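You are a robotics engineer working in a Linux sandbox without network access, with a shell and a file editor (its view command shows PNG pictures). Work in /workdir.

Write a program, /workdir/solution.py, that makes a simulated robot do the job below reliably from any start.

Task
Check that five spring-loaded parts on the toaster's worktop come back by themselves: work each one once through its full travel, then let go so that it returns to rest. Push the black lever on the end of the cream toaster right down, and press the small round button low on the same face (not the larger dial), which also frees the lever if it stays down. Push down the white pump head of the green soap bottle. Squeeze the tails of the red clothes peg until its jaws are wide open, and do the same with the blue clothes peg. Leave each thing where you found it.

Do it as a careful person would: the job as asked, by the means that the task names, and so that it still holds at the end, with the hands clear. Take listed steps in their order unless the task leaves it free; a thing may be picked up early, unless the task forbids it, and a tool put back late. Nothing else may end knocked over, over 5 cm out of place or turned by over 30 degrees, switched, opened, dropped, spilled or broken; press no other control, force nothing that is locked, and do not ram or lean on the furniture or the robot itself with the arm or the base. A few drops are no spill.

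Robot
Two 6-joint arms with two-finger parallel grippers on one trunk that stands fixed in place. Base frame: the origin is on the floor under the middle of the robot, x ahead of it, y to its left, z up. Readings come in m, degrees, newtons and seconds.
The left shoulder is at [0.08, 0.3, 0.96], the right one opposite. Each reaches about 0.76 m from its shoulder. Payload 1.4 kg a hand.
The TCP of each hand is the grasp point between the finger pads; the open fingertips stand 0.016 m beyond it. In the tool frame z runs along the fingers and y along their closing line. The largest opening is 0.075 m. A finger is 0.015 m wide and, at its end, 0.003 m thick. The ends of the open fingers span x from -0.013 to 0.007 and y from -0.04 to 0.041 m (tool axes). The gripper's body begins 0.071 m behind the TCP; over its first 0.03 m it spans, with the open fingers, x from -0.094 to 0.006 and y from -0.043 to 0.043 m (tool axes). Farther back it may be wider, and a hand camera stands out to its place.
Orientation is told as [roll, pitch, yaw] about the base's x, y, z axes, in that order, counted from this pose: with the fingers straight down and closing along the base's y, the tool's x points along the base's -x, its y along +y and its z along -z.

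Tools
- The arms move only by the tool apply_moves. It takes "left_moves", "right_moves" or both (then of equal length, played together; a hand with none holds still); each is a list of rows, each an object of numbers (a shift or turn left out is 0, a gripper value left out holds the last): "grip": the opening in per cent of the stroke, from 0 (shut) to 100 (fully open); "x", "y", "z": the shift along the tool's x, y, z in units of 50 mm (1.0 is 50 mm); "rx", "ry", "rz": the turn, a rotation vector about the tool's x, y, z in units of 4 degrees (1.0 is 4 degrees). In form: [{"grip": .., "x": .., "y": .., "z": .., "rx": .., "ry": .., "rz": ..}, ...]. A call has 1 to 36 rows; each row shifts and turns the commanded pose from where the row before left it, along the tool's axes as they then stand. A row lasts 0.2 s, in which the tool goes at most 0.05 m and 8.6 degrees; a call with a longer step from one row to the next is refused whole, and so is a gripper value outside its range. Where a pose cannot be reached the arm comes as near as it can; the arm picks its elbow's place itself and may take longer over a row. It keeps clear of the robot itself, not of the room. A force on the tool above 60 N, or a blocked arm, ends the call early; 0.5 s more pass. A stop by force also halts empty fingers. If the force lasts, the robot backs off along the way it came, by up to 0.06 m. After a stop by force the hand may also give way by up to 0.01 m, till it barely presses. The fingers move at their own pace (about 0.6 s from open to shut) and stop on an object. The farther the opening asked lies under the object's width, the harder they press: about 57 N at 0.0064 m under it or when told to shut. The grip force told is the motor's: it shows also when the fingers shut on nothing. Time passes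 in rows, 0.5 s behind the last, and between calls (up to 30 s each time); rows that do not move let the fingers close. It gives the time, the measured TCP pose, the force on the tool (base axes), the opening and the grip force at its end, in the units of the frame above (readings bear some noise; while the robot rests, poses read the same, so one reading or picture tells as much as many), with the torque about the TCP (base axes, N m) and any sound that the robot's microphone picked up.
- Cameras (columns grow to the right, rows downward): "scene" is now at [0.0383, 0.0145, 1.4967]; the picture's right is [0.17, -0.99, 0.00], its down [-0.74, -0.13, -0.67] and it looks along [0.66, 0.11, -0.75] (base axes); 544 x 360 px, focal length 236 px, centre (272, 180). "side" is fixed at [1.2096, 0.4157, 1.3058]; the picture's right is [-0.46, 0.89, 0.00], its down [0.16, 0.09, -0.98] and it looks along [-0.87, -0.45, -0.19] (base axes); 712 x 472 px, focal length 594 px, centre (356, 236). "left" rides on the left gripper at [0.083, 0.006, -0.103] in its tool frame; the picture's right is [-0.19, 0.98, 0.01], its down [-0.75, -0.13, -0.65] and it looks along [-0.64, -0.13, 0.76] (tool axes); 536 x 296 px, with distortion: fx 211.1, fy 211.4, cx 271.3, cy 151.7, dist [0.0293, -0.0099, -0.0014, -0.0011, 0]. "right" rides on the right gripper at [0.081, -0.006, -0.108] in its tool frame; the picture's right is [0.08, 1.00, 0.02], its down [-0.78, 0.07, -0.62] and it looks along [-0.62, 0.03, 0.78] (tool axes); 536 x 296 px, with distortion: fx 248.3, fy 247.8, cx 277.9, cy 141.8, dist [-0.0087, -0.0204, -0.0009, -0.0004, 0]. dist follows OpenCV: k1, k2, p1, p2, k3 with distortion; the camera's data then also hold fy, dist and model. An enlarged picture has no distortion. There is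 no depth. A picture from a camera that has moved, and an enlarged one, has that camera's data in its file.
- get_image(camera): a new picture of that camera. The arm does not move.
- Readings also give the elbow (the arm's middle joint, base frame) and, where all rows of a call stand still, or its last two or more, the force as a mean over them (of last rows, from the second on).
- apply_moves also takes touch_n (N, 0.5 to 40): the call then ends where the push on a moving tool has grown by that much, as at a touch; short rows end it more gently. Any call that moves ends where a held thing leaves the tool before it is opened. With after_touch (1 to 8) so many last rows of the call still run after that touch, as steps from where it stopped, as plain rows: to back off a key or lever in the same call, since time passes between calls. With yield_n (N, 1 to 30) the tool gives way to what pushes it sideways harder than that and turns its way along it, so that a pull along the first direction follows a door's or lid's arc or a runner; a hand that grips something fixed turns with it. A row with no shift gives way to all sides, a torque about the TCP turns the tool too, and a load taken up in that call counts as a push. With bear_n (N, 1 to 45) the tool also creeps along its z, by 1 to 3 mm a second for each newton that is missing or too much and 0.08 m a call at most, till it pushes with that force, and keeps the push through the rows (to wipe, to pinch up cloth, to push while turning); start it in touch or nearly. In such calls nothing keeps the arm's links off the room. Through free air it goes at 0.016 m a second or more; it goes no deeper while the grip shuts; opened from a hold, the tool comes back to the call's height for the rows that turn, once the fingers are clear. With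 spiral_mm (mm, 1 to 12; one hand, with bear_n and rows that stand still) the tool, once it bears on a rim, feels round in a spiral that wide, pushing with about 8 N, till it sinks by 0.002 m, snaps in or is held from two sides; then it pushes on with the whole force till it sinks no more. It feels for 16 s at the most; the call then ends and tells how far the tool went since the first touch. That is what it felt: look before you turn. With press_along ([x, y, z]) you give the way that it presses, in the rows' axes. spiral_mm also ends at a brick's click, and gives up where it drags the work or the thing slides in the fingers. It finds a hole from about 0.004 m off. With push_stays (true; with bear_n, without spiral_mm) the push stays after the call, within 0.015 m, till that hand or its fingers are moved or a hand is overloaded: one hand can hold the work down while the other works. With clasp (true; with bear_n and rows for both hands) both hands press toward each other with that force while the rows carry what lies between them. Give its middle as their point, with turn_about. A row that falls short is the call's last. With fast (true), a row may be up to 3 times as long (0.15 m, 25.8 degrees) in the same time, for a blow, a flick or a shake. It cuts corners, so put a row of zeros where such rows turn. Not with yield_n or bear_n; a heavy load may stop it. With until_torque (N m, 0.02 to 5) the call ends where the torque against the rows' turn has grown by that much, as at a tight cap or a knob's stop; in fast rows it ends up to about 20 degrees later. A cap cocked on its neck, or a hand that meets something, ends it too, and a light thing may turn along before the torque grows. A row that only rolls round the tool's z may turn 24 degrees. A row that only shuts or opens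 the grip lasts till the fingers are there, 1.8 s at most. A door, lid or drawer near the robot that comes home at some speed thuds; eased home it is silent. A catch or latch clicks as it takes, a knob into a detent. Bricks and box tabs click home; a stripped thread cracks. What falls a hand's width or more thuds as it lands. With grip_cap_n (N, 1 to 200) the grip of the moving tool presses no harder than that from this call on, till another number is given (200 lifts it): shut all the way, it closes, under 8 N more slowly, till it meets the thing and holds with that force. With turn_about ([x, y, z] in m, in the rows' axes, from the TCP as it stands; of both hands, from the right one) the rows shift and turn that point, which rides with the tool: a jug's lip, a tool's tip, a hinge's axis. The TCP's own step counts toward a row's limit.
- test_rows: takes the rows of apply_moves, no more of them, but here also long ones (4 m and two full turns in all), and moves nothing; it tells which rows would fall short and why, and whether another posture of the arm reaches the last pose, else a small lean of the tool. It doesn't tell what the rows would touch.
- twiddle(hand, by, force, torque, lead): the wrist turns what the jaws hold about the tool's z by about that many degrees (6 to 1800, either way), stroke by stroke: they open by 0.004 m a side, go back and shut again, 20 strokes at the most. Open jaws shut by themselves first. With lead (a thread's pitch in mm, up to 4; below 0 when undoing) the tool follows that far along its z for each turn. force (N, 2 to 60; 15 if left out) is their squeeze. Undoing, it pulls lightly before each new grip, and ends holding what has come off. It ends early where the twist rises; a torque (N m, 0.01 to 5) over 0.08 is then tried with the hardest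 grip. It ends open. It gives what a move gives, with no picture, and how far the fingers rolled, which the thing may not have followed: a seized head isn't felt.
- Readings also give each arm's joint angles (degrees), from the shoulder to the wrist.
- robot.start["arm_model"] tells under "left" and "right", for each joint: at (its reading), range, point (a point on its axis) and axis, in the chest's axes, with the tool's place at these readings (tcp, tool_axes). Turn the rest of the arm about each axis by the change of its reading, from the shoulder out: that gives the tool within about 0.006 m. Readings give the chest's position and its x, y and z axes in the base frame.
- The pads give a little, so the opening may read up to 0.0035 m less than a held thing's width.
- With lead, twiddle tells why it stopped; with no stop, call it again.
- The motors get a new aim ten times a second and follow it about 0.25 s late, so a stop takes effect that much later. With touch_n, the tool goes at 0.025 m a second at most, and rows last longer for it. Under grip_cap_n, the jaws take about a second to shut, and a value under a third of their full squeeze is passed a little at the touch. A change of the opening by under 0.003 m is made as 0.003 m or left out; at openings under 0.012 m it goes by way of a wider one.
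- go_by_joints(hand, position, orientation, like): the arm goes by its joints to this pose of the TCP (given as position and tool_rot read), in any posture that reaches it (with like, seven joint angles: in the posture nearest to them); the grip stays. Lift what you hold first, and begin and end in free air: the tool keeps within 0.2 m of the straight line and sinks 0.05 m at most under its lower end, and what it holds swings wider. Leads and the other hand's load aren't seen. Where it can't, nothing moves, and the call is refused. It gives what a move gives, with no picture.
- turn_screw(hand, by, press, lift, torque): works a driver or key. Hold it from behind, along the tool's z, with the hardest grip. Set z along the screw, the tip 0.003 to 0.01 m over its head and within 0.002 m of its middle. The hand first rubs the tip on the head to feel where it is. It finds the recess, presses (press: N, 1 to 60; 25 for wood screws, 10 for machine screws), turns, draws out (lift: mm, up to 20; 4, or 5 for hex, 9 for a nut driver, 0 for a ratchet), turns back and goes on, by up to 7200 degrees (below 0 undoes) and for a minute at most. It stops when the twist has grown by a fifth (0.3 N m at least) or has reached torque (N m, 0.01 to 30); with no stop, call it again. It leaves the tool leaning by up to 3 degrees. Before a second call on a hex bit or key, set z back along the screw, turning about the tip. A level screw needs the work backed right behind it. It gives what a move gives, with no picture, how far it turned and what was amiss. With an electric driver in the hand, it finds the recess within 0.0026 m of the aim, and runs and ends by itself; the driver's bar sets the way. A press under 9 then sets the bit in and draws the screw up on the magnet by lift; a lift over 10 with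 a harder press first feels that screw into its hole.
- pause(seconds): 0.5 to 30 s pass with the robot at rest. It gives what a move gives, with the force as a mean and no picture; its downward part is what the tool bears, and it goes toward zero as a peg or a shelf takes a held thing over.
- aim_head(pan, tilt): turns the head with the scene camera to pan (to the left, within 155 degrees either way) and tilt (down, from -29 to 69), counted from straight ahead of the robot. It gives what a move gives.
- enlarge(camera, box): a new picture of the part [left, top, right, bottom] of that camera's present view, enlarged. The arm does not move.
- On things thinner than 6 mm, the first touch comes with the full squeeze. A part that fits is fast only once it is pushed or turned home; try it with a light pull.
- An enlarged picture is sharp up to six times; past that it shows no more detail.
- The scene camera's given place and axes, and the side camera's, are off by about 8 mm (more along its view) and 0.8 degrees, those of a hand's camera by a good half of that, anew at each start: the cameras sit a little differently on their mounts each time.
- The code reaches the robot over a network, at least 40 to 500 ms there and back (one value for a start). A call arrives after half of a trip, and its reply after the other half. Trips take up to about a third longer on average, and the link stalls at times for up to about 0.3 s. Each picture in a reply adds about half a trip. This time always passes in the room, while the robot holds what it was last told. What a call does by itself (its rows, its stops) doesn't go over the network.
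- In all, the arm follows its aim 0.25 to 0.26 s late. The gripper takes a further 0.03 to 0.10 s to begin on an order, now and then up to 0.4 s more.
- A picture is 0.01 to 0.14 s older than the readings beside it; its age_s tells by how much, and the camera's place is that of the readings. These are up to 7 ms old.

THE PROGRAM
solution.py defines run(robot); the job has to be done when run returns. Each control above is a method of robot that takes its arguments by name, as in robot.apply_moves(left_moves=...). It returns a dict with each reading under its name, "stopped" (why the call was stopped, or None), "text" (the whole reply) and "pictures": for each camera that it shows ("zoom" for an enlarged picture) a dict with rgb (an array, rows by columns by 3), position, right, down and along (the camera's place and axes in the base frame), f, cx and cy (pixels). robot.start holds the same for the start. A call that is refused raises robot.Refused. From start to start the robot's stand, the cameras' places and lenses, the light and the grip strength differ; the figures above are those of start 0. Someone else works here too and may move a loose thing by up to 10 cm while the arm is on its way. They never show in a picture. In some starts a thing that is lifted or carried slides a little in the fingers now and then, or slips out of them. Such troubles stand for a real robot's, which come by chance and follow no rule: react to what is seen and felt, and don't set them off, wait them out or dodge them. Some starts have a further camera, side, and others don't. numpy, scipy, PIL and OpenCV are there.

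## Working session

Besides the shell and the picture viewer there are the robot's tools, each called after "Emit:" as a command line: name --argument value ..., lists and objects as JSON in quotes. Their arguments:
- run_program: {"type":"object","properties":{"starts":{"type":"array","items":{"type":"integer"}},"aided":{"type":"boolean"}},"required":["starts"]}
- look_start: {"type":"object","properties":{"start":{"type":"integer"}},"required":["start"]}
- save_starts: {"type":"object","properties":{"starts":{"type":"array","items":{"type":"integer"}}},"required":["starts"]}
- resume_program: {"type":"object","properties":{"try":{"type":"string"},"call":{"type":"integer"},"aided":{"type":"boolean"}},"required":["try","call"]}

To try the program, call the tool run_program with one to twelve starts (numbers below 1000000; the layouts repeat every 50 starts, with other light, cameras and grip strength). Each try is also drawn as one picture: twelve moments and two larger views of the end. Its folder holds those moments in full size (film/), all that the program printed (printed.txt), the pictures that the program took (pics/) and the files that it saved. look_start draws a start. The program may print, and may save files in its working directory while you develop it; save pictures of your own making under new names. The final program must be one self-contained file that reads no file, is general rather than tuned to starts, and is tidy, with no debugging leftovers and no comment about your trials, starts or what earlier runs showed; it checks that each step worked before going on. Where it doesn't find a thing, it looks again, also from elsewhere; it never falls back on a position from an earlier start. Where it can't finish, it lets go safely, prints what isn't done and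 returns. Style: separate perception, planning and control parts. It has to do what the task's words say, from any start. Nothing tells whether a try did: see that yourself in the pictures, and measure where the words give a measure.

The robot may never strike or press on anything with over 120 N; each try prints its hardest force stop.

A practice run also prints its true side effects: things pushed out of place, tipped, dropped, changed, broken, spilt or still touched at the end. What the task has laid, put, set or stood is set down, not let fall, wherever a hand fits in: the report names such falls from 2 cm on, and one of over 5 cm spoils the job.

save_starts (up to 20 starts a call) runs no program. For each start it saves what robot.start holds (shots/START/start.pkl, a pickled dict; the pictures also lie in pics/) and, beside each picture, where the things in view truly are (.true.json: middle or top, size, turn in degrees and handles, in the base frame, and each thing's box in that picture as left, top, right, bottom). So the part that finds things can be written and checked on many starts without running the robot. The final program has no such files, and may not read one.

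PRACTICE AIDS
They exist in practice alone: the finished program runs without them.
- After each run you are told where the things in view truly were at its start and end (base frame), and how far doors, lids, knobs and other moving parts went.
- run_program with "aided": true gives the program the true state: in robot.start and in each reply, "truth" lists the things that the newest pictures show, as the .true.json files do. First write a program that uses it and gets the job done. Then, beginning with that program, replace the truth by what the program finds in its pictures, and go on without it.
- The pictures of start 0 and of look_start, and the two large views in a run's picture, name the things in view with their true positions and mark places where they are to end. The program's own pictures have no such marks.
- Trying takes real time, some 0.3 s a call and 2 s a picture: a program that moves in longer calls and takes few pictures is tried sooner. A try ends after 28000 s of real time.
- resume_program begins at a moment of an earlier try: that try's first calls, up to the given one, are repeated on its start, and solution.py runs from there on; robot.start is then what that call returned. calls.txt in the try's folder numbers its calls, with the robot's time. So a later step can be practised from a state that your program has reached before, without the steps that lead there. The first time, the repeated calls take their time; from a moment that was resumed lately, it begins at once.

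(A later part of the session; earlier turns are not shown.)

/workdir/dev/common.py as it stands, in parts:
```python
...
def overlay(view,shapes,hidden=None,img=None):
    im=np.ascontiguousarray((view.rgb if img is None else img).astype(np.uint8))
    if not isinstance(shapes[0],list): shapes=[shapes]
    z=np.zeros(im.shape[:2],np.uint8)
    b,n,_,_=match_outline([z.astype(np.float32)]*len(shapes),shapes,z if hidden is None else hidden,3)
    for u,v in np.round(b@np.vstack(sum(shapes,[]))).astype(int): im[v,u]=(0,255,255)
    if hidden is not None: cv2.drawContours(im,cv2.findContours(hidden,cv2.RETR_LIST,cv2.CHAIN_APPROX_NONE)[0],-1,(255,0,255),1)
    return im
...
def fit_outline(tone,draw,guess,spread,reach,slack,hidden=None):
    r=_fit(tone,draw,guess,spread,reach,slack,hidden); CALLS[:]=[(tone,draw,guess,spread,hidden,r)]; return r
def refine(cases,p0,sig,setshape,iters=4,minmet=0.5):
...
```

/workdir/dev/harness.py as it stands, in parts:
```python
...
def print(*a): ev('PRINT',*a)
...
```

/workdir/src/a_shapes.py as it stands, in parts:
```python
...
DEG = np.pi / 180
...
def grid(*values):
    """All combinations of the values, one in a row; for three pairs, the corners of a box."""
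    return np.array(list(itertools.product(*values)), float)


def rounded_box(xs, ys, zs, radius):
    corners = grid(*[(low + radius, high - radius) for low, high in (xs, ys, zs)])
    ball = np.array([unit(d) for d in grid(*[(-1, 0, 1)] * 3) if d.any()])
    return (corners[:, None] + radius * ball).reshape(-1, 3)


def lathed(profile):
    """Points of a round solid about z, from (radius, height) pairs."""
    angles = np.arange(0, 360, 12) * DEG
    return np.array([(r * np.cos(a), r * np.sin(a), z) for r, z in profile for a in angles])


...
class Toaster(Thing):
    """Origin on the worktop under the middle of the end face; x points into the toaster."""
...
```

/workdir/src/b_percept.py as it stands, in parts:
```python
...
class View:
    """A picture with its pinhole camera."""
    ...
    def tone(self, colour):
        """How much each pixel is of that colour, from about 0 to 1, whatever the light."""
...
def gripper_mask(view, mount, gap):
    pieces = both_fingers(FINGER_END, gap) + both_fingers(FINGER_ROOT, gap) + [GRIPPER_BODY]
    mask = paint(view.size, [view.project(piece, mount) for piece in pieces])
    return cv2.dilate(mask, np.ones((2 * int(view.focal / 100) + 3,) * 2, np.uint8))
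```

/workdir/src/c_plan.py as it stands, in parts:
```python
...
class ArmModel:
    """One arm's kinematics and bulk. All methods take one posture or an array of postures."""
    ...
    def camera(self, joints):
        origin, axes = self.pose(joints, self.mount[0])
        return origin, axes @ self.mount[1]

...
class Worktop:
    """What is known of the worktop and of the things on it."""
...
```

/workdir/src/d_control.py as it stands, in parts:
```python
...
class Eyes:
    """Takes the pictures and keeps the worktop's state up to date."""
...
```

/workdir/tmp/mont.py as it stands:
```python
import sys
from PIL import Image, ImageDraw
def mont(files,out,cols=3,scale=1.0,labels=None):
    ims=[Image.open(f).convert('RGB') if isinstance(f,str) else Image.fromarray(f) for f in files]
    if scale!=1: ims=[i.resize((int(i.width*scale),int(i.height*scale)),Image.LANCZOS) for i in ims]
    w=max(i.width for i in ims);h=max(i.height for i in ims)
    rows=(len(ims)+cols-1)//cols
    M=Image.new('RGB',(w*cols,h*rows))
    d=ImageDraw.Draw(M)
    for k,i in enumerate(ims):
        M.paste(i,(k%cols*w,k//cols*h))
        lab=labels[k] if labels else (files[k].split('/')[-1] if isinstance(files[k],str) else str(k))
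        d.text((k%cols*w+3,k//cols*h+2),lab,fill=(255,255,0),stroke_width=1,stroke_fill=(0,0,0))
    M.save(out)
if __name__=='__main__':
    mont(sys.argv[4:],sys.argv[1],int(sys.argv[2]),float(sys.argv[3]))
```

Emit:
run_program --starts '[0,2,3,5,6,7,8,9,11,12]' --aided true

```text
start 0: the program ran to its end; ended at 98 s after 46 calls; force stops 0; side effects: none; picture: runs/008_start0/film.png
truly, at the start (base frame, m): toaster lever middle [0.712, -0.245, 1.036], slid to -0.0 (shut 0.0, open 0.076); toaster cancel button middle [0.664, -0.146, 0.948], slid to -0.0 (shut 0.0, open 0.002); washing-up liquid pump head middle [0.675, 0.133, 1.074], slid to -0.0 (shut 0.0, open 0.016); seventh clothes peg jaw middle [0.559, -0.022, 0.915], turned to -0.0 degrees (shut 0.0, open 16.0); ninth clothes peg jaw middle [0.537, -0.092, 0.915], turned to -0.0 degrees (shut 0.0, open 16.0); toaster browning dial middle [0.617, -0.184, 0.948], turned to 100.0 degrees (shut 0.0, open 250.0); clothes peg middle [0.544, -0.088, 0.915], turned 39.0 degrees; washing-up liquid pump middle [0.68, 0.15, 0.978], turned -18.0 degrees; clothes peg middle [0.568, -0.02, 0.915], turned 20.0 degrees; toaster middle [0.732, -0.269, 1.005], turned -138.0 degrees
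truly, at the end (base frame, m): toaster lever middle [0.712, -0.245, 1.036], slid to -0.0 (shut 0.0, open 0.076); toaster cancel button middle [0.664, -0.146, 0.948], slid to -0.0 (shut 0.0, open 0.002); washing-up liquid pump head middle [0.675, 0.133, 1.074], slid to -0.0 (shut 0.0, open 0.016); seventh clothes peg jaw middle [0.559, -0.022, 0.915], turned to -0.0 degrees (shut 0.0, open 16.0); ninth clothes peg jaw middle [0.537, -0.092, 0.915], turned to -0.0 degrees (shut 0.0, open 16.0); toaster browning dial middle [0.617, -0.184, 0.948], turned to 100.0 degrees (shut 0.0, open 250.0); clothes peg middle [0.544, -0.088, 0.915], turned 39.0 degrees; washing-up liquid pump middle [0.68, 0.15, 0.978], turned -18.0 degrees; toaster middle [0.732, -0.269, 1.005], turned -138.0 degrees; clothes peg middle [0.568, -0.02, 0.915], turned 20.0 degrees
truly, parts that move: toaster lever slides from 0 (shut) to 76 (open) mm: -0 at the start, -0 to -0 on the way, -0 at the end; toaster cancel button slides from 0 (shut) to 2 (open) mm: -0 at the start, -0 to -0 on the way, -0 at the end; washing-up liquid pump head slides from 0 (shut) to 16 (open) mm: -0 at the start, -0 to -0 on the way, -0 at the end; seventh clothes peg jaw turns from 0 (shut) to 16 (open) degrees: -0 at the start, -0 to -0 on the way, -0 at the end; ninth clothes peg jaw turns from 0 (shut) to 16 (open) degrees: -0 at the start, -0 to -0 on the way, -0 at the end; toaster browning dial turns from 0 (shut) to 250 (open) degrees: 100 at the start, 100 to 100 on the way, 100 at the end; hood isolator switch turns from 0 (shut) to 50 (open) degrees: 0 at the start, 0 to 0 on the way, 0 at the end; kettle switch turns from 0 (shut) to 14 (open) degrees: 0 at the start, 0 to 0 on the way, 0 at the end

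start 2: the program ran to its end; ended at 91 s after 46 calls; force stops 0; side effects: none; picture: runs/008_start2/film.png
truly, at the start (base frame, m): toaster lever middle [0.614, -0.236, 1.031], slid to -0.0 (shut 0.0, open 0.076); toaster cancel button middle [0.568, -0.136, 0.942], slid to -0.0 (shut 0.0, open 0.002); washing-up liquid pump head middle [0.591, 0.068, 1.068], slid to -0.0 (shut 0.0, open 0.016); seventh clothes peg jaw middle [0.473, 0.029, 0.91], turned to -0.0 degrees (shut 0.0, open 16.0); ninth clothes peg jaw middle [0.392, -0.103, 0.91], turned to -0.0 degrees (shut 0.0, open 16.0); clothes peg middle [0.401, -0.102, 0.91], turned 11.0 degrees; toaster browning dial middle [0.52, -0.172, 0.942], turned to 100.0 degrees (shut 0.0, open 250.0); clothes peg middle [0.482, 0.03, 0.91], turned 17.0 degrees; washing-up liquid pump middle [0.609, 0.073, 0.972], turned -73.0 degrees; toaster middle [0.634, -0.26, 0.999], turned -140.0 degrees
truly, at the end (base frame, m): toaster lever middle [0.614, -0.236, 1.031], slid to -0.0 (shut 0.0, open 0.076); toaster cancel button middle [0.568, -0.136, 0.942], slid to -0.0 (shut 0.0, open 0.002); washing-up liquid pump head middle [0.591, 0.068, 1.068], slid to -0.0 (shut 0.0, open 0.016); seventh clothes peg jaw middle [0.473, 0.029, 0.91], turned to -0.0 degrees (shut 0.0, open 16.0); ninth clothes peg jaw middle [0.392, -0.103, 0.91], turned to -0.0 degrees (shut 0.0, open 16.0); toaster browning dial middle [0.52, -0.172, 0.942], turned to 100.0 degrees (shut 0.0, open 250.0); clothes peg middle [0.401, -0.102, 0.91], turned 11.0 degrees; toaster middle [0.634, -0.26, 0.999], turned -140.0 degrees; hood isolator switch middle [0.641, -0.487, 1.2], turned to 0.0 degrees (shut 0.0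, open 50.0); fridge isolator switch middle [0.672, -0.461, 1.2], turned to 0.0 degrees (shut 0.0, open 50.0); clothes peg middle [0.482, 0.03, 0.91], turned 17.0 degrees; washing-up liquid pump middle [0.609, 0.073, 0.972], turned -73.0 degrees; oven isolator switch middle [0.703, -0.435, 1.2], turned to 0.0 degrees (shut 0.0, open 50.0); dishwasher isolator switch middle [0.733, -0.409, 1.2], turned to 0.0 degrees (shut 0.0, open 50.0)
truly, parts that move: toaster lever slides from 0 (shut) to 76 (open) mm: -0 at the start, -0 to -0 on the way, -0 at the end; toaster cancel button slides from 0 (shut) to 2 (open) mm: -0 at the start, -0 to -0 on the way, -0 at the end; washing-up liquid pump head slides from 0 (shut) to 16 (open) mm: -0 at the start, -0 to -0 on the way, -0 at the end; seventh clothes peg jaw turns from 0 (shut) to 16 (open) degrees: -0 at the start, -0 to -0 on the way, -0 at the end; ninth clothes peg jaw turns from 0 (shut) to 16 (open) degrees: -0 at the start, -0 to -0 on the way, -0 at the end; toaster browning dial turns from 0 (shut) to 250 (open) degrees: 100 at the start, 100 to 100 on the way, 100 at the end; hood isolator switch turns from 0 (shut) to 50 (open) degrees: 0 at the start, 0 to 0 on the way, 0 at the end; fridge isolator switch turns from 0 (shut) to 50 (open) degrees: 0 at the start, 0 to 0 on the way, 0 at the end

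start 3: the program ran to its end; ended at 92 s after 46 calls; force stops 0; side effects: none; picture: runs/008_start3/film.png
truly, at the start (base frame, m): toaster lever middle [0.611, -0.262, 1.041], slid to -0.0 (shut 0.0, open 0.076); washing-up liquid pump head middle [0.533, 0.039, 1.079], slid to -0.0 (shut 0.0, open 0.016); seventh clothes peg jaw middle [0.447, 0.02, 0.92], turned to -0.0 degrees (shut 0.0, open 16.0); ninth clothes peg jaw middle [0.431, -0.15, 0.92], turned to -0.0 degrees (shut 0.0, open 16.0); toaster browning dial middle [0.517, -0.198, 0.953], turned to 100.0 degrees (shut 0.0, open 250.0); clothes peg middle [0.436, -0.143, 0.92], turned 60.0 degrees; clothes peg middle [0.455, 0.017, 0.92], turned -11.0 degrees; toaster middle [0.631, -0.286, 1.01], turned -140.0 degrees; washing-up liquid pump middle [0.549, 0.048, 0.982], turned -61.0 degrees; saucepan middle [0.758, 0.255, 0.964], turned -158.0 degrees; hood isolator switch middle [0.64, -0.512, 1.211], turned to 0.0 degrees (shut 0.0, open 50.0); fridge isolator switch middle [0.671, -0.486, 1.211], turned to 0.0 degrees (shut 0.0, open 50.0)
truly, at the end (base frame, m): toaster lever middle [0.611, -0.262, 1.041], slid to -0.0 (shut 0.0, open 0.076); toaster cancel button middle [0.565, -0.162, 0.953], slid to -0.0 (shut 0.0, open 0.002); washing-up liquid pump head middle [0.533, 0.039, 1.079], slid to -0.0 (shut 0.0, open 0.016); seventh clothes peg jaw middle [0.447, 0.02, 0.92], turned to -0.0 degrees (shut 0.0, open 16.0); ninth clothes peg jaw middle [0.431, -0.15, 0.92], turned to -0.0 degrees (shut 0.0, open 16.0); toaster browning dial middle [0.517, -0.198, 0.953], turned to 100.0 degrees (shut 0.0, open 250.0); clothes peg middle [0.436, -0.143, 0.92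], turned 60.0 degrees; toaster middle [0.631, -0.286, 1.01], turned -140.0 degrees; hood isolator switch middle [0.64, -0.512, 1.211], turned to 0.0 degrees (shut 0.0, open 50.0); washing-up liquid pump middle [0.549, 0.048, 0.982], turned -61.0 degrees; fridge isolator switch middle [0.671, -0.486, 1.211], turned to 0.0 degrees (shut 0.0, open 50.0); clothes peg middle [0.455, 0.017, 0.92], turned -11.0 degrees; oven isolator switch middle [0.701, -0.46, 1.211], turned to 0.0 degrees (shut 0.0, open 50.0); dishwasher isolator switch middle [0.732, -0.434, 1.211], turned to 0.0 degrees (shut 0.0, open 50.0)
truly, parts that move: toaster lever slides from 0 (shut) to 76 (open) mm: -0 at the start, -0 to -0 on the way, -0 at the end; washing-up liquid pump head slides from 0 (shut) to 16 (open) mm: -0 at the start, -0 to -0 on the way, -0 at the end; seventh clothes peg jaw turns from 0 (shut) to 16 (open) degrees: -0 at the start, -0 to -0 on the way, -0 at the end; ninth clothes peg jaw turns from 0 (shut) to 16 (open) degrees: -0 at the start, -0 to -0 on the way, -0 at the end; toaster browning dial turns from 0 (shut) to 250 (open) degrees: 100 at the start, 100 to 100 on the way, 100 at the end; hood isolator switch turns from 0 (shut) to 50 (open) degrees: 0 at the start, 0 to 0 on the way, 0 at the end; fridge isolator switch turns from 0 (shut) to 50 (open) degrees: 0 at the start, 0 to 0 on the way, 0 at the end; oven isolator switch turns from 0 (shut) to 50 (open) degrees: 0 at the start, 0 to 0 on the way, 0 at the end

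start 5: the program ran to its end; ended at 96 s after 46 calls; force stops 0; side effects: none; picture: runs/008_start5/film.png
truly, at the start (base frame, m): toaster lever middle [0.703, -0.239, 1.045], slid to -0.0 (shut 0.0, open 0.076); toaster cancel button middle [0.661, -0.138, 0.956], slid to -0.0 (shut 0.0, open 0.002); washing-up liquid pump head middle [0.671, 0.048, 1.082], slid to -0.0 (shut 0.0, open 0.016); seventh clothes peg jaw middle [0.573, 0.001, 0.923], turned to -0.0 degrees (shut 0.0, open 16.0); ninth clothes peg jaw middle [0.513, -0.049, 0.923], turned to -0.0 degrees (shut 0.0, open 16.0); toaster browning dial middle [0.612, -0.172, 0.956], turned to 100.0 degrees (shut 0.0, open 250.0); clothes peg middle [0.521, -0.048, 0.923], turned 13.0 degrees; toaster middle [0.723, -0.264, 1.013], turned -141.0 degrees; clothes peg middle [0.581, 0.005, 0.923], turned 37.0 degrees; washing-up liquid pump middle [0.684, 0.06, 0.986], turned -48.0 degrees
truly, at the end (base frame, m): toaster lever middle [0.703, -0.239, 1.045], slid to -0.0 (shut 0.0, open 0.076); toaster cancel button middle [0.661, -0.138, 0.956], slid to -0.0 (shut 0.0, open 0.002); washing-up liquid pump head middle [0.671, 0.048, 1.082], slid to -0.0 (shut 0.0, open 0.016); seventh clothes peg jaw middle [0.573, 0.001, 0.923], turned to -0.0 degrees (shut 0.0, open 16.0); ninth clothes peg jaw middle [0.513, -0.049, 0.923], turned to -0.0 degrees (shut 0.0, open 16.0); toaster browning dial middle [0.612, -0.172, 0.956], turned to 100.0 degrees (shut 0.0, open 250.0); clothes peg middle [0.521, -0.048, 0.923], turned 13.0 degrees; toaster middle [0.723, -0.264, 1.013], turned -141.0 degrees; hood isolator switch middle [0.724, -0.49, 1.214], turned to 0.0 degrees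 (shut 0.0, open 50.0); clothes peg middle [0.581, 0.005, 0.923], turned 37.0 degrees; washing-up liquid pump middle [0.684, 0.06, 0.986], turned -48.0 degrees; fridge isolator switch middle [0.756, -0.465, 1.214], turned to 0.0 degrees (shut 0.0, open 50.0)
truly, parts that move: toaster lever slides from 0 (shut) to 76 (open) mm: -0 at the start, -0 to -0 on the way, -0 at the end; toaster cancel button slides from 0 (shut) to 2 (open) mm: -0 at the start, -0 to -0 on the way, -0 at the end; washing-up liquid pump head slides from 0 (shut) to 16 (open) mm: -0 at the start, -0 to -0 on the way, -0 at the end; seventh clothes peg jaw turns from 0 (shut) to 16 (open) degrees: -0 at the start, -0 to -0 on the way, -0 at the end; ninth clothes peg jaw turns from 0 (shut) to 16 (open) degrees: -0 at the start, -0 to -0 on the way, -0 at the end; toaster browning dial turns from 0 (shut) to 250 (open) degrees: 100 at the start, 100 to 100 on the way, 100 at the end; hood isolator switch turns from 0 (shut) to 50 (open) degrees: 0 at the start, 0 to 0 on the way, 0 at the end; fridge isolator switch turns from 0 (shut) to 50 (open) degrees: 0 at the start, 0 to 0 on the way, 0 at the end

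start 6: the program ran to its end; ended at 94 s after 46 calls; force stops 0; side effects: none; picture: runs/008_start6/film.png
truly, at the start (base frame, m): toaster lever middle [0.655, -0.258, 1.039], slid to -0.0 (shut 0.0, open 0.076); toaster cancel button middle [0.611, -0.157, 0.951], slid to -0.0 (shut 0.0, open 0.002); washing-up liquid pump head middle [0.671, 0.069, 1.077], slid to -0.0 (shut 0.0, open 0.016); seventh clothes peg jaw middle [0.508, -0.01, 0.918], turned to -0.0 degrees (shut 0.0, open 16.0); ninth clothes peg jaw middle [0.419, -0.115, 0.918], turned to -0.0 degrees (shut 0.0, open 16.0); clothes peg middle [0.428, -0.116, 0.918], turned -3.0 degrees; toaster browning dial middle [0.563, -0.192, 0.951], turned to 100.0 degrees (shut 0.0, open 250.0); clothes peg middle [0.509, -0.001, 0.918], turned 91.0 degrees; toaster middle [0.675, -0.282, 1.008], turned -141.0 degrees; washing-up liquid pump middle [0.688, 0.063, 0.981], turned -109.0 degrees
truly, at the end (base frame, m): toaster lever middle [0.655, -0.258, 1.039], slid to -0.0 (shut 0.0, open 0.076); toaster cancel button middle [0.611, -0.157, 0.951], slid to -0.0 (shut 0.0, open 0.002); washing-up liquid pump head middle [0.671, 0.069, 1.077], slid to -0.0 (shut 0.0, open 0.016); seventh clothes peg jaw middle [0.508, -0.01, 0.918], turned to -0.0 degrees (shut 0.0, open 16.0); ninth clothes peg jaw middle [0.419, -0.115, 0.918], turned to -0.0 degrees (shut 0.0, open 16.0); clothes peg middle [0.428, -0.116, 0.918], turned -3.0 degrees; toaster browning dial middle [0.563, -0.192, 0.951], turned to 100.0 degrees (shut 0.0, open 250.0); toaster middle [0.675, -0.282, 1.008], turned -141.0 degrees; hood isolator switch middle [0.679, -0.508, 1.209], turned to 0.0 degrees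 (shut 0.0, open 50.0); clothes peg middle [0.509, -0.001, 0.918], turned 91.0 degrees; fridge isolator switch middle [0.71, -0.483, 1.209], turned to 0.0 degrees (shut 0.0, open 50.0); washing-up liquid pump middle [0.688, 0.063, 0.981], turned -109.0 degrees
truly, parts that move: toaster lever slides from 0 (shut) to 76 (open) mm: -0 at the start, -0 to -0 on the way, -0 at the end; toaster cancel button slides from 0 (shut) to 2 (open) mm: -0 at the start, -0 to -0 on the way, -0 at the end; washing-up liquid pump head slides from 0 (shut) to 16 (open) mm: -0 at the start, -0 to -0 on the way, -0 at the end; seventh clothes peg jaw turns from 0 (shut) to 16 (open) degrees: -0 at the start, -0 to -0 on the way, -0 at the end; ninth clothes peg jaw turns from 0 (shut) to 16 (open) degrees: -0 at the start, -0 to -0 on the way, -0 at the end; toaster browning dial turns from 0 (shut) to 250 (open) degrees: 100 at the start, 100 to 100 on the way, 100 at the end; hood isolator switch turns from 0 (shut) to 50 (open) degrees: 0 at the start, 0 to 0 on the way, 0 at the end; fridge isolator switch turns from 0 (shut) to 50 (open) degrees: 0 at the start, 0 to 0 on the way, 0 at the end

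start 7: the program ran to its end; ended at 91 s after 46 calls; force stops 0; side effects: none; picture: runs/008_start7/film.png
truly, at the start (base frame, m): toaster lever middle [0.634, -0.26, 1.032], slid to -0.0 (shut 0.0, open 0.076); toaster cancel button middle [0.583, -0.163, 0.944], slid to -0.0 (shut 0.0, open 0.002); washing-up liquid pump head middle [0.607, 0.064, 1.07], slid to -0.0 (shut 0.0, open 0.016); seventh clothes peg jaw middle [0.515, 0.046, 0.911], turned to -0.0 degrees (shut 0.0, open 16.0); ninth clothes peg jaw middle [0.434, -0.177, 0.911], turned to -0.0 degrees (shut 0.0, open 16.0); clothes peg middle [0.436, -0.168, 0.911], turned 83.0 degrees; toaster browning dial middle [0.537, -0.201, 0.944], turned to 100.0 degrees (shut 0.0, open 250.0); clothes peg middle [0.521, 0.053, 0.911], turned 52.0 degrees; washing-up liquid pump middle [0.625, 0.068, 0.973], turned -77.0 degrees; toaster middle [0.655, -0.283, 1.001], turned -136.0 degrees; saucepan middle [0.698, 0.252, 0.954], turned 174.0 degrees; saucepan lid middle [0.781, 0.244, 1.021], turned 174.0 degrees
truly, at the end (base frame, m): toaster lever middle [0.634, -0.26, 1.032], slid to -0.0 (shut 0.0, open 0.076); toaster cancel button middle [0.583, -0.163, 0.944], slid to -0.0 (shut 0.0, open 0.002); washing-up liquid pump head middle [0.607, 0.064, 1.07], slid to -0.0 (shut 0.0, open 0.016); seventh clothes peg jaw middle [0.515, 0.046, 0.911], turned to -0.0 degrees (shut 0.0, open 16.0); ninth clothes peg jaw middle [0.434, -0.177, 0.911], turned to -0.0 degrees (shut 0.0, open 16.0); clothes peg middle [0.436, -0.168, 0.911], turned 83.0 degrees; toaster browning dial middle [0.537, -0.201, 0.944], turned to 100.0 degrees (shut 0.0, open 250.0); toaster middle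 [0.655, -0.283, 1.001], turned -136.0 degrees; clothes peg middle [0.521, 0.053, 0.911], turned 52.0 degrees; hood isolator switch middle [0.676, -0.508, 1.202], turned to 0.0 degrees (shut 0.0, open 50.0); washing-up liquid pump middle [0.625, 0.068, 0.973], turned -77.0 degrees; fridge isolator switch middle [0.705, -0.481, 1.202], turned to 0.0 degrees (shut 0.0, open 50.0); oven isolator switch middle [0.734, -0.453, 1.202], turned to 0.0 degrees (shut 0.0, open 50.0); saucepan middle [0.698, 0.252, 0.954], turned 174.0 degrees; dishwasher isolator switch middle [0.763, -0.426, 1.202], turned to 0.0 degrees (shut 0.0, open 50.0); saucepan lid middle [0.781, 0.244, 1.021], turned 174.0 degrees
truly, parts that move: toaster lever slides from 0 (shut) to 76 (open) mm: -0 at the start, -0 to -0 on the way, -0 at the end; toaster cancel button slides from 0 (shut) to 2 (open) mm: -0 at the start, -0 to -0 on the way, -0 at the end; washing-up liquid pump head slides from 0 (shut) to 16 (open) mm: -0 at the start, -0 to -0 on the way, -0 at the end; seventh clothes peg jaw turns from 0 (shut) to 16 (open) degrees: -0 at the start, -0 to -0 on the way, -0 at the end; ninth clothes peg jaw turns from 0 (shut) to 16 (open) degrees: -0 at the start, -0 to -0 on the way, -0 at the end; toaster browning dial turns from 0 (shut) to 250 (open) degrees: 100 at the start, 100 to 100 on the way, 100 at the end; hood isolator switch turns from 0 (shut) to 50 (open) degrees: 0 at the start, 0 to 0 on the way, 0 at the end; fridge isolator switch turns from 0 (shut) to 50 (open) degrees: 0 at the start, 0 to 0 on the way, 0 at the end

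start 8: the program ran to its end; ended at 87 s after 46 calls; force stops 0; side effects: none; picture: runs/008_start8/film.png
truly, at the start (base frame, m): toaster lever middle [0.688, -0.265, 1.03], slid to -0.0 (shut 0.0, open 0.076); washing-up liquid pump head middle [0.63, 0.065, 1.068], slid to -0.0 (shut 0.0, open 0.016); seventh clothes peg jaw middle [0.569, -0.004, 0.909], turned to -0.0 degrees (shut 0.0, open 16.0); ninth clothes peg jaw middle [0.478, -0.149, 0.909], turned to -0.0 degrees (shut 0.0, open 16.0); clothes peg middle [0.485, -0.146, 0.909], turned 33.0 degrees; toaster browning dial middle [0.595, -0.2, 0.942], turned to 100.0 degrees (shut 0.0, open 250.0); washing-up liquid pump middle [0.635, 0.082, 0.971], turned -17.0 degrees; toaster middle [0.708, -0.289, 0.999], turned -140.0 degrees
truly, at the end (base frame, m): toaster lever middle [0.688, -0.265, 1.03], slid to -0.0 (shut 0.0, open 0.076); toaster cancel button middle [0.644, -0.164, 0.942], slid to -0.0 (shut 0.0, open 0.002); washing-up liquid pump head middle [0.63, 0.065, 1.068], slid to -0.0 (shut 0.0, open 0.016); seventh clothes peg jaw middle [0.569, -0.004, 0.909], turned to -0.0 degrees (shut 0.0, open 16.0); ninth clothes peg jaw middle [0.478, -0.149, 0.909], turned to -0.0 degrees (shut 0.0, open 16.0); clothes peg middle [0.485, -0.146, 0.909], turned 33.0 degrees; toaster browning dial middle [0.595, -0.2, 0.942], turned to 100.0 degrees (shut 0.0, open 250.0); toaster middle [0.708, -0.289, 0.999], turned -140.0 degrees; washing-up liquid pump middle [0.635, 0.082, 0.971], turned -17.0 degrees; hood isolator switch middle [0.714, -0.515, 1.2], turned to 0.0 degrees (shut 0.0, open 50.0); fridge isolator switch middle [0.745, -0.49, 1.2], turned to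 0.0 degrees (shut 0.0, open 50.0); clothes peg middle [0.577, -0.007, 0.909], turned -12.0 degrees
truly, parts that move: toaster lever slides from 0 (shut) to 76 (open) mm: -0 at the start, -0 to -0 on the way, -0 at the end; washing-up liquid pump head slides from 0 (shut) to 16 (open) mm: -0 at the start, -0 to -0 on the way, -0 at the end; seventh clothes peg jaw turns from 0 (shut) to 16 (open) degrees: -0 at the start, -0 to -0 on the way, -0 at the end; ninth clothes peg jaw turns from 0 (shut) to 16 (open) degrees: -0 at the start, -0 to -0 on the way, -0 at the end; toaster browning dial turns from 0 (shut) to 250 (open) degrees: 100 at the start, 100 to 100 on the way, 100 at the end; hood isolator switch turns from 0 (shut) to 50 (open) degrees: 0 at the start, 0 to 0 on the way, 0 at the end; fridge isolator switch turns from 0 (shut) to 50 (open) degrees: 0 at the start, 0 to 0 on the way, 0 at the end; toaster cancel button slides from 0 (shut) to 2 (open) mm: -0 at the start, -0 to -0 on the way, -0 at the end

start 9: the program ran to its end; ended at 94 s after 46 calls; force stops 0; side effects: none; picture: runs/008_start9/film.png
truly, at the start (base frame, m): toaster lever middle [0.68, -0.156, 1.035], slid to -0.0 (shut 0.0, open 0.076); washing-up liquid pump head middle [0.568, 0.156, 1.073], slid to -0.0 (shut 0.0, open 0.016); seventh clothes peg jaw middle [0.482, 0.106, 0.914], turned to -0.0 degrees (shut 0.0, open 16.0); ninth clothes peg jaw middle [0.424, -0.092, 0.914], turned to -0.0 degrees (shut 0.0, open 16.0); clothes peg middle [0.492, 0.106, 0.914], turned 9.0 degrees; clothes peg middle [0.426, -0.083, 0.914], turned 87.0 degrees; washing-up liquid pump middle [0.567, 0.174, 0.976], turned 3.0 degrees; toaster browning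 dial middle [0.577, -0.109, 0.947], turned to 100.0 degrees (shut 0.0, open 250.0); toaster middle [0.704, -0.176, 1.004], turned -130.0 degrees; saucepan middle [0.762, 0.372, 0.957], turned -124.0 degrees; baking cupboard right door middle [0.428, 0.084, 0.508], turned to 0.0 degrees (shut 0.0, open 100.0)
truly, at the end (base frame, m): toaster lever middle [0.68, -0.156, 1.035], slid to -0.0 (shut 0.0, open 0.076); toaster cancel button middle [0.618, -0.065, 0.947], slid to -0.0 (shut 0.0, open 0.002); washing-up liquid pump head middle [0.568, 0.156, 1.073], slid to -0.0 (shut 0.0, open 0.016); seventh clothes peg jaw middle [0.482, 0.106, 0.914], turned to -0.0 degrees (shut 0.0, open 16.0); ninth clothes peg jaw middle [0.424, -0.092, 0.914], turned to -0.0 degrees (shut 0.0, open 16.0); washing-up liquid pump middle [0.567, 0.174, 0.976], turned 3.0 degrees; clothes peg middle [0.426, -0.083, 0.914], turned 87.0 degrees; clothes peg middle [0.492, 0.106, 0.914], turned 9.0 degrees; toaster browning dial middle [0.577, -0.109, 0.947], turned to 100.0 degrees (shut 0.0, open 250.0); toaster middle [0.704, -0.176, 1.004], turned -130.0 degrees
truly, parts that move: toaster lever slides from 0 (shut) to 76 (open) mm: -0 at the start, -0 to -0 on the way, -0 at the end; washing-up liquid pump head slides from 0 (shut) to 16 (open) mm: -0 at the start, -0 to -0 on the way, -0 at the end; seventh clothes peg jaw turns from 0 (shut) to 16 (open) degrees: -0 at the start, -0 to -0 on the way, -0 at the end; ninth clothes peg jaw turns from 0 (shut) to 16 (open) degrees: -0 at the start, -0 to -0 on the way, -0 at the end; toaster browning dial turns from 0 (shut) to 250 (open) degrees: 100 at the start, 100 to 100 on the way, 100 at the end; baking cupboard right door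 turns from 0 (shut) to 100 (open) degrees: 0 at the start, 0 to 0 on the way, 0 at the end; toaster cancel button slides from 0 (shut) to 2 (open) mm: -0 at the start, -0 to -0 on the way, -0 at the end; kettle switch turns from 0 (shut) to 14 (open) degrees: 0 at the start, 0 to 0 on the way, 0 at the end

start 11: the program ran to its end; ended at 76 s after 39 calls; force stops 0; side effects: none; picture: runs/008_start11/film.png
truly, at the start (base frame, m): toaster lever middle [0.642, -0.172, 1.028], slid to -0.0 (shut 0.0, open 0.076); washing-up liquid pump head middle [0.498, 0.128, 1.066], slid to -0.0 (shut 0.0, open 0.016); seventh clothes peg jaw middle [0.468, 0.071, 0.907], turned to -0.0 degrees (shut 0.0, open 16.0); ninth clothes peg jaw middle [0.432, 0.017, 0.907], turned to -0.0 degrees (shut 0.0, open 16.0); washing-up liquid pump middle [0.502, 0.146, 0.97], turned -13.0 degrees; clothes peg middle [0.468, 0.079, 0.907], turned 98.0 degrees; toaster browning dial middle [0.539, -0.124, 0.94], turned to 100.0 degrees (shut 0.0, open 250.0); clothes peg middle [0.439, 0.022, 0.907], turned 42.0 degrees; toaster middle [0.665, -0.192, 0.997], turned -130.0 degrees; saucepan middle [0.715, 0.348, 0.951], turned -131.0 degrees; saucepan lid middle [0.77, 0.411, 1.017], turned -131.0 degrees; baking cupboard right door middle [0.391, 0.069, 0.501], turned to 0.0 degrees (shut 0.0, open 100.0)
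truly, at the end (base frame, m): toaster lever middle [0.642, -0.172, 1.028], slid to -0.0 (shut 0.0, open 0.076); toaster cancel button middle [0.581, -0.081, 0.94], slid to -0.0 (shut 0.0, open 0.002); washing-up liquid pump head middle [0.498, 0.128, 1.066], slid to -0.0 (shut 0.0, open 0.016); seventh clothes peg jaw middle [0.468, 0.071, 0.907], turned to -0.0 degrees (shut 0.0, open 16.0); ninth clothes peg jaw middle [0.432, 0.017, 0.907], turned to -0.0 degrees (shut 0.0, open 16.0); washing-up liquid pump middle [0.502, 0.146, 0.97], turned -13.0 degrees; toaster browning dial middle [0.539, -0.124, 0.94], turned to 100.0 degrees (shut 0.0, open 250.0); clothes peg middle [0.468, 0.079, 0.907], turned 98.0 degrees; toaster middle [0.665, -0.192, 0.997], turned -130.0 degrees; clothes peg middle [0.439, 0.022, 0.907], turned 42.0 degrees; fridge isolator switch middle [0.737, -0.384, 1.198], turned to 0.0 degrees (shut 0.0, open 50.0); oven isolator switch middle [0.762, -0.353, 1.198], turned to 0.0 degrees (shut 0.0, open 50.0); saucepan middle [0.715, 0.348, 0.951], turned -131.0 degrees; saucepan lid middle [0.77, 0.411, 1.017], turned -131.0 degrees
truly, parts that move: toaster lever slides from 0 (shut) to 76 (open) mm: -0 at the start, -0 to -0 on the way, -0 at the end; washing-up liquid pump head slides from 0 (shut) to 16 (open) mm: -0 at the start, -0 to -0 on the way, -0 at the end; seventh clothes peg jaw turns from 0 (shut) to 16 (open) degrees: -0 at the start, -0 to -0 on the way, -0 at the end; ninth clothes peg jaw turns from 0 (shut) to 16 (open) degrees: -0 at the start, -0 to -0 on the way, -0 at the end; toaster browning dial turns from 0 (shut) to 250 (open) degrees: 100 at the start, 100 to 100 on the way, 100 at the end; baking cupboard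 right door turns from 0 (shut) to 100 (open) degrees: 0 at the start, 0 to 0 on the way, 0 at the end; toaster cancel button slides from 0 (shut) to 2 (open) mm: -0 at the start, -0 to -0 on the way, -0 at the end; kettle switch turns from 0 (shut) to 14 (open) degrees: 0 at the start, 0 to 0 on the way, 0 at the end

start 12: the program ran to its end; ended at 93 s after 46 calls; force stops 0; side effects: none; picture: runs/008_start12/film.png
truly, at the start (base frame, m): toaster lever middle [0.658, -0.139, 1.045], slid to -0.0 (shut 0.0, open 0.076); washing-up liquid pump head middle [0.578, 0.164, 1.083], slid to -0.0 (shut 0.0, open 0.016); seventh clothes peg jaw middle [0.476, 0.11, 0.924], turned to -0.0 degrees (shut 0.0, open 16.0); ninth clothes peg jaw middle [0.426, -0.059, 0.924], turned to -0.0 degrees (shut 0.0, open 16.0); clothes peg middle [0.484, 0.112, 0.924], turned 18.0 degrees; washing-up liquid pump middle [0.592, 0.174, 0.986], turned -55.0 degrees; clothes peg middle [0.424, -0.051, 0.924], turned 106.0 degrees; toaster browning dial middle [0.556, -0.09, 0.957], turned to 100.0 degrees (shut 0.0, open 250.0); toaster middle [0.682, -0.16, 1.014], turned -131.0 degrees; saucepan middle [0.756, 0.319, 0.968], turned -106.0 degrees; saucepan lid middle [0.779, 0.399, 1.034], turned -106.0 degrees; baking cupboard right door middle [0.411, 0.106, 0.518], turned to 0.0 degrees (shut 0.0, open 100.0)
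truly, at the end (base frame, m): toaster lever middle [0.658, -0.139, 1.045], slid to -0.0 (shut 0.0, open 0.076); toaster cancel button middle [0.599, -0.047, 0.957], slid to -0.0 (shut 0.0, open 0.002); washing-up liquid pump head middle [0.578, 0.164, 1.083], slid to -0.0 (shut 0.0, open 0.016); seventh clothes peg jaw middle [0.476, 0.11, 0.924], turned to -0.0 degrees (shut 0.0, open 16.0); ninth clothes peg jaw middle [0.426, -0.059, 0.924], turned to -0.0 degrees (shut 0.0, open 16.0); clothes peg middle [0.484, 0.112, 0.924], turned 18.0 degrees; washing-up liquid pump middle [0.592, 0.174, 0.986], turned -55.0 degrees; clothes peg middle [0.424, -0.051, 0.924], turned 106.0 degrees; toaster browning dial middle [0.556, -0.09, 0.957], turned to 100.0 degrees (shut 0.0, open 250.0); toaster middle [0.682, -0.16, 1.014], turned -131.0 degrees; saucepan lid middle [0.779, 0.399, 1.034], turned -106.0 degrees; saucepan middle [0.756, 0.319, 0.968], turned -106.0 degrees
truly, parts that move: toaster lever slides from 0 (shut) to 76 (open) mm: -0 at the start, -0 to -0 on the way, -0 at the end; washing-up liquid pump head slides from 0 (shut) to 16 (open) mm: -0 at the start, -0 to -0 on the way, -0 at the end; seventh clothes peg jaw turns from 0 (shut) to 16 (open) degrees: -0 at the start, -0 to -0 on the way, -0 at the end; ninth clothes peg jaw turns from 0 (shut) to 16 (open) degrees: -0 at the start, -0 to -0 on the way, -0 at the end; toaster browning dial turns from 0 (shut) to 250 (open) degrees: 100 at the start, 100 to 100 on the way, 100 at the end; baking cupboard right door turns from 0 (shut) to 100 (open) degrees: 0 at the start, 0 to 0 on the way, 0 at the end; fridge isolator switch turns from 0 (shut) to 50 (open) degrees: 0 at the start, 0 to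 0 on the way, 0 at the end; toaster cancel button slides from 0 (shut) to 2 (open) mm: -0 at the start, -0 to -0 on the way, -0 at the end
```

```bash
cd /workdir && cat runs/008*/printed.txt; cat > dev/cases.py <<'E'
exec(open('/workdir/dev/common.py').read())
W=Worktop(); TH={t.name:t for t in W.things}
def load(name):
    C=[]
    for d in sorted(glob.glob('/workdir/runs/008_*')):
        log=pickle.load(open(d+'/log.pkl','rb')); D=pickle.load(open(d+'/data.pkl','rb'))
        for e in D:
            if e[0]=='over' or e[2]!=name: continue
            v=View(log[e[1]][2]['pictures']['zoom']); c=dict(kind=e[0],view=v,truth=e[3],tag=d.split('start')[1]+' '+e[0],thing=TH[name])
            if e[0]=='hand':
                m=ArmModel(log[0][2],e[6]); m.mount=e[9]; c.update(model=m,motors=e[7],hidden=gripper_mask(v,m.mount,e[8]),k=e[4],j=e[5],gap=e[8]); c['tag']+=f' {e[4]}{e[5]}{e[6][0]}'
            C.append(c)
    return C
def fit(c,fresh=False):
    v,t=c['view'],c['thing']; tones=[v.tone(k) for k in t.colours]
    if c['kind']=='head':
        g=c['truth']; sp=np.array([.02,.02,.012,3*DEG,0,0]); draw=lambda s:v.draw(t,s); hid=None; reach=60
    else:
        g=np.r_[c['truth'],np.zeros(6)]; sp=np.r_[.005,.005,.005,.5*DEG,0,0,Eyes.OFFSET_SPREAD]; hid=c['hidden']; reach=int(50*v.focal/230)
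        draw=lambda s:v.draw(t,s[:6],c['model'].camera(c['motors']+s[6:]))
    if 'x' in c and not fresh: x,met=fit_outline(tones,draw,c['x'],sp,1,6,hid)
    else: x,met=fit_outline(tones,draw,g,sp,reach,18,hid); c['x']=x
    c['met']=met; c['sh']=draw(x); c['last']=x
def show(C,cols=3,scale=1):
    mont([overlay(c['view'],c['sh'],c.get('hidden')) for c in C],'/workdir/tmp/a.png',cols,scale,[f"{c['tag']} {c['met']:.2f}" for c in C])
E
cat > dev/reft.py <<'E'
exec(open('/workdir/dev/cases.py').read())
C=load('toaster')
def setshape(p):
    p=p*1e-3
    Toaster.SLOT=grid((-0.001,0),(-p[0],p[0]),(p[1],p[2]))
    Toaster.LEVER=rounded_box((p[3],p[4]),(-p[5],p[5]),(p[6],p[7]),p[8])
    Toaster.BUTTON=lathed([(p[9]-.001,p[10]),(p[9],p[10]+.001),(p[9],p[11])])[:,::-1]+(0,p[12],0.038)
    Toaster.DIAL=lathed([(p[13],p[14]),(p[15],p[16])])[:,::-1]+(0,p[17],p[18])
p=refine([lambda c=c:fit(c) for c in C],[4,72,165,-25,-2,18,156.5,169.5,4,6.5,-5,0,30,11.5,-10,12,0,-30,38],[1,3,3,2,2,2,2,2,1,1,1,1,1,1,2,1,1,1,.3],setshape,iters=4,minmet=.45)
for c in C: fit(c,True)
print([(c['tag'],round(c['met'],2)) for c in C if c['met']<.9])
C.sort(key=lambda c:c['met']); show(C[:4]+C[20:22])
E
time python3 dev/reft.py
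```

```text
0 50 / 50 med miss 0.64 met 0.75 [  3.9  72.4 161.4 -24.5  -2.5  16.9 153.4 164.4   3.4   6.3  -4.   -0.2  30.   11.1 -10.1  11.7  -0.9 -29.7  38.3]
1 50 / 50 med miss 0.47 met 0.85 [  4.   73.6 164.3 -25.3  -3.1  17.2 156.6 167.2   3.3   6.6  -3.9  -0.2  31.1  11.5 -10.4  12.1  -1.2 -30.7  38.2]
2 50 / 50 med miss 0.38 met 0.89 [  4.   73.6 164.4 -25.5  -3.5  17.1 156.7 167.2   3.2   6.6  -3.9  -0.3  31.3  11.5 -10.5  12.1  -1.3 -30.8  38.1]
3 50 / 50 med miss 0.36 met 0.9 [  4.1  73.5 164.5 -25.6  -3.7  17.1 156.7 167.2   3.2   6.6  -4.   -0.3  31.3  11.5 -10.5  12.1  -1.3 -30.8  38.1]
sd [0.  0.2 0.5 0.1 0.1 0.1 0.4 0.5 0.2 0.1 0.1 0.1 0.1 0.1 0.1 0.1 0.1 0.1 0.1]
[('0 hand l0r', np.float64(0.87)), ('0 hand l1r', np.float64(0.84)), ('0 hand b1l', np.float64(0.81)), ('12 hand b1l', np.float64(0.51)), ('2 hand b0l', np.float64(0.72)), ('2 hand b1l', np.float64(0.78)), ('3 hand l0r', np.float64(0.88)), ('3 hand l1r', np.float64(0.87)), ('3 hand b1l', np.float64(0.52)), ('5 hand l0r', np.float64(0.86)), ('5 hand l1r', np.float64(0.81)), ('6 hand l0r', np.float64(0.85)), ('6 hand l1r', np.float64(0.83)), ('7 hand l1r', np.float64(0.86)), ('8 hand l0r', np.float64(0.84)), ('8 hand l1r', np.float64(0.82)), ('8 hand b0r', np.float64(0.46)), ('8 hand b1r', np.float64(0.77))]
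real	0m15.552s
user	0m15.530s
sys	0m0.168s
```

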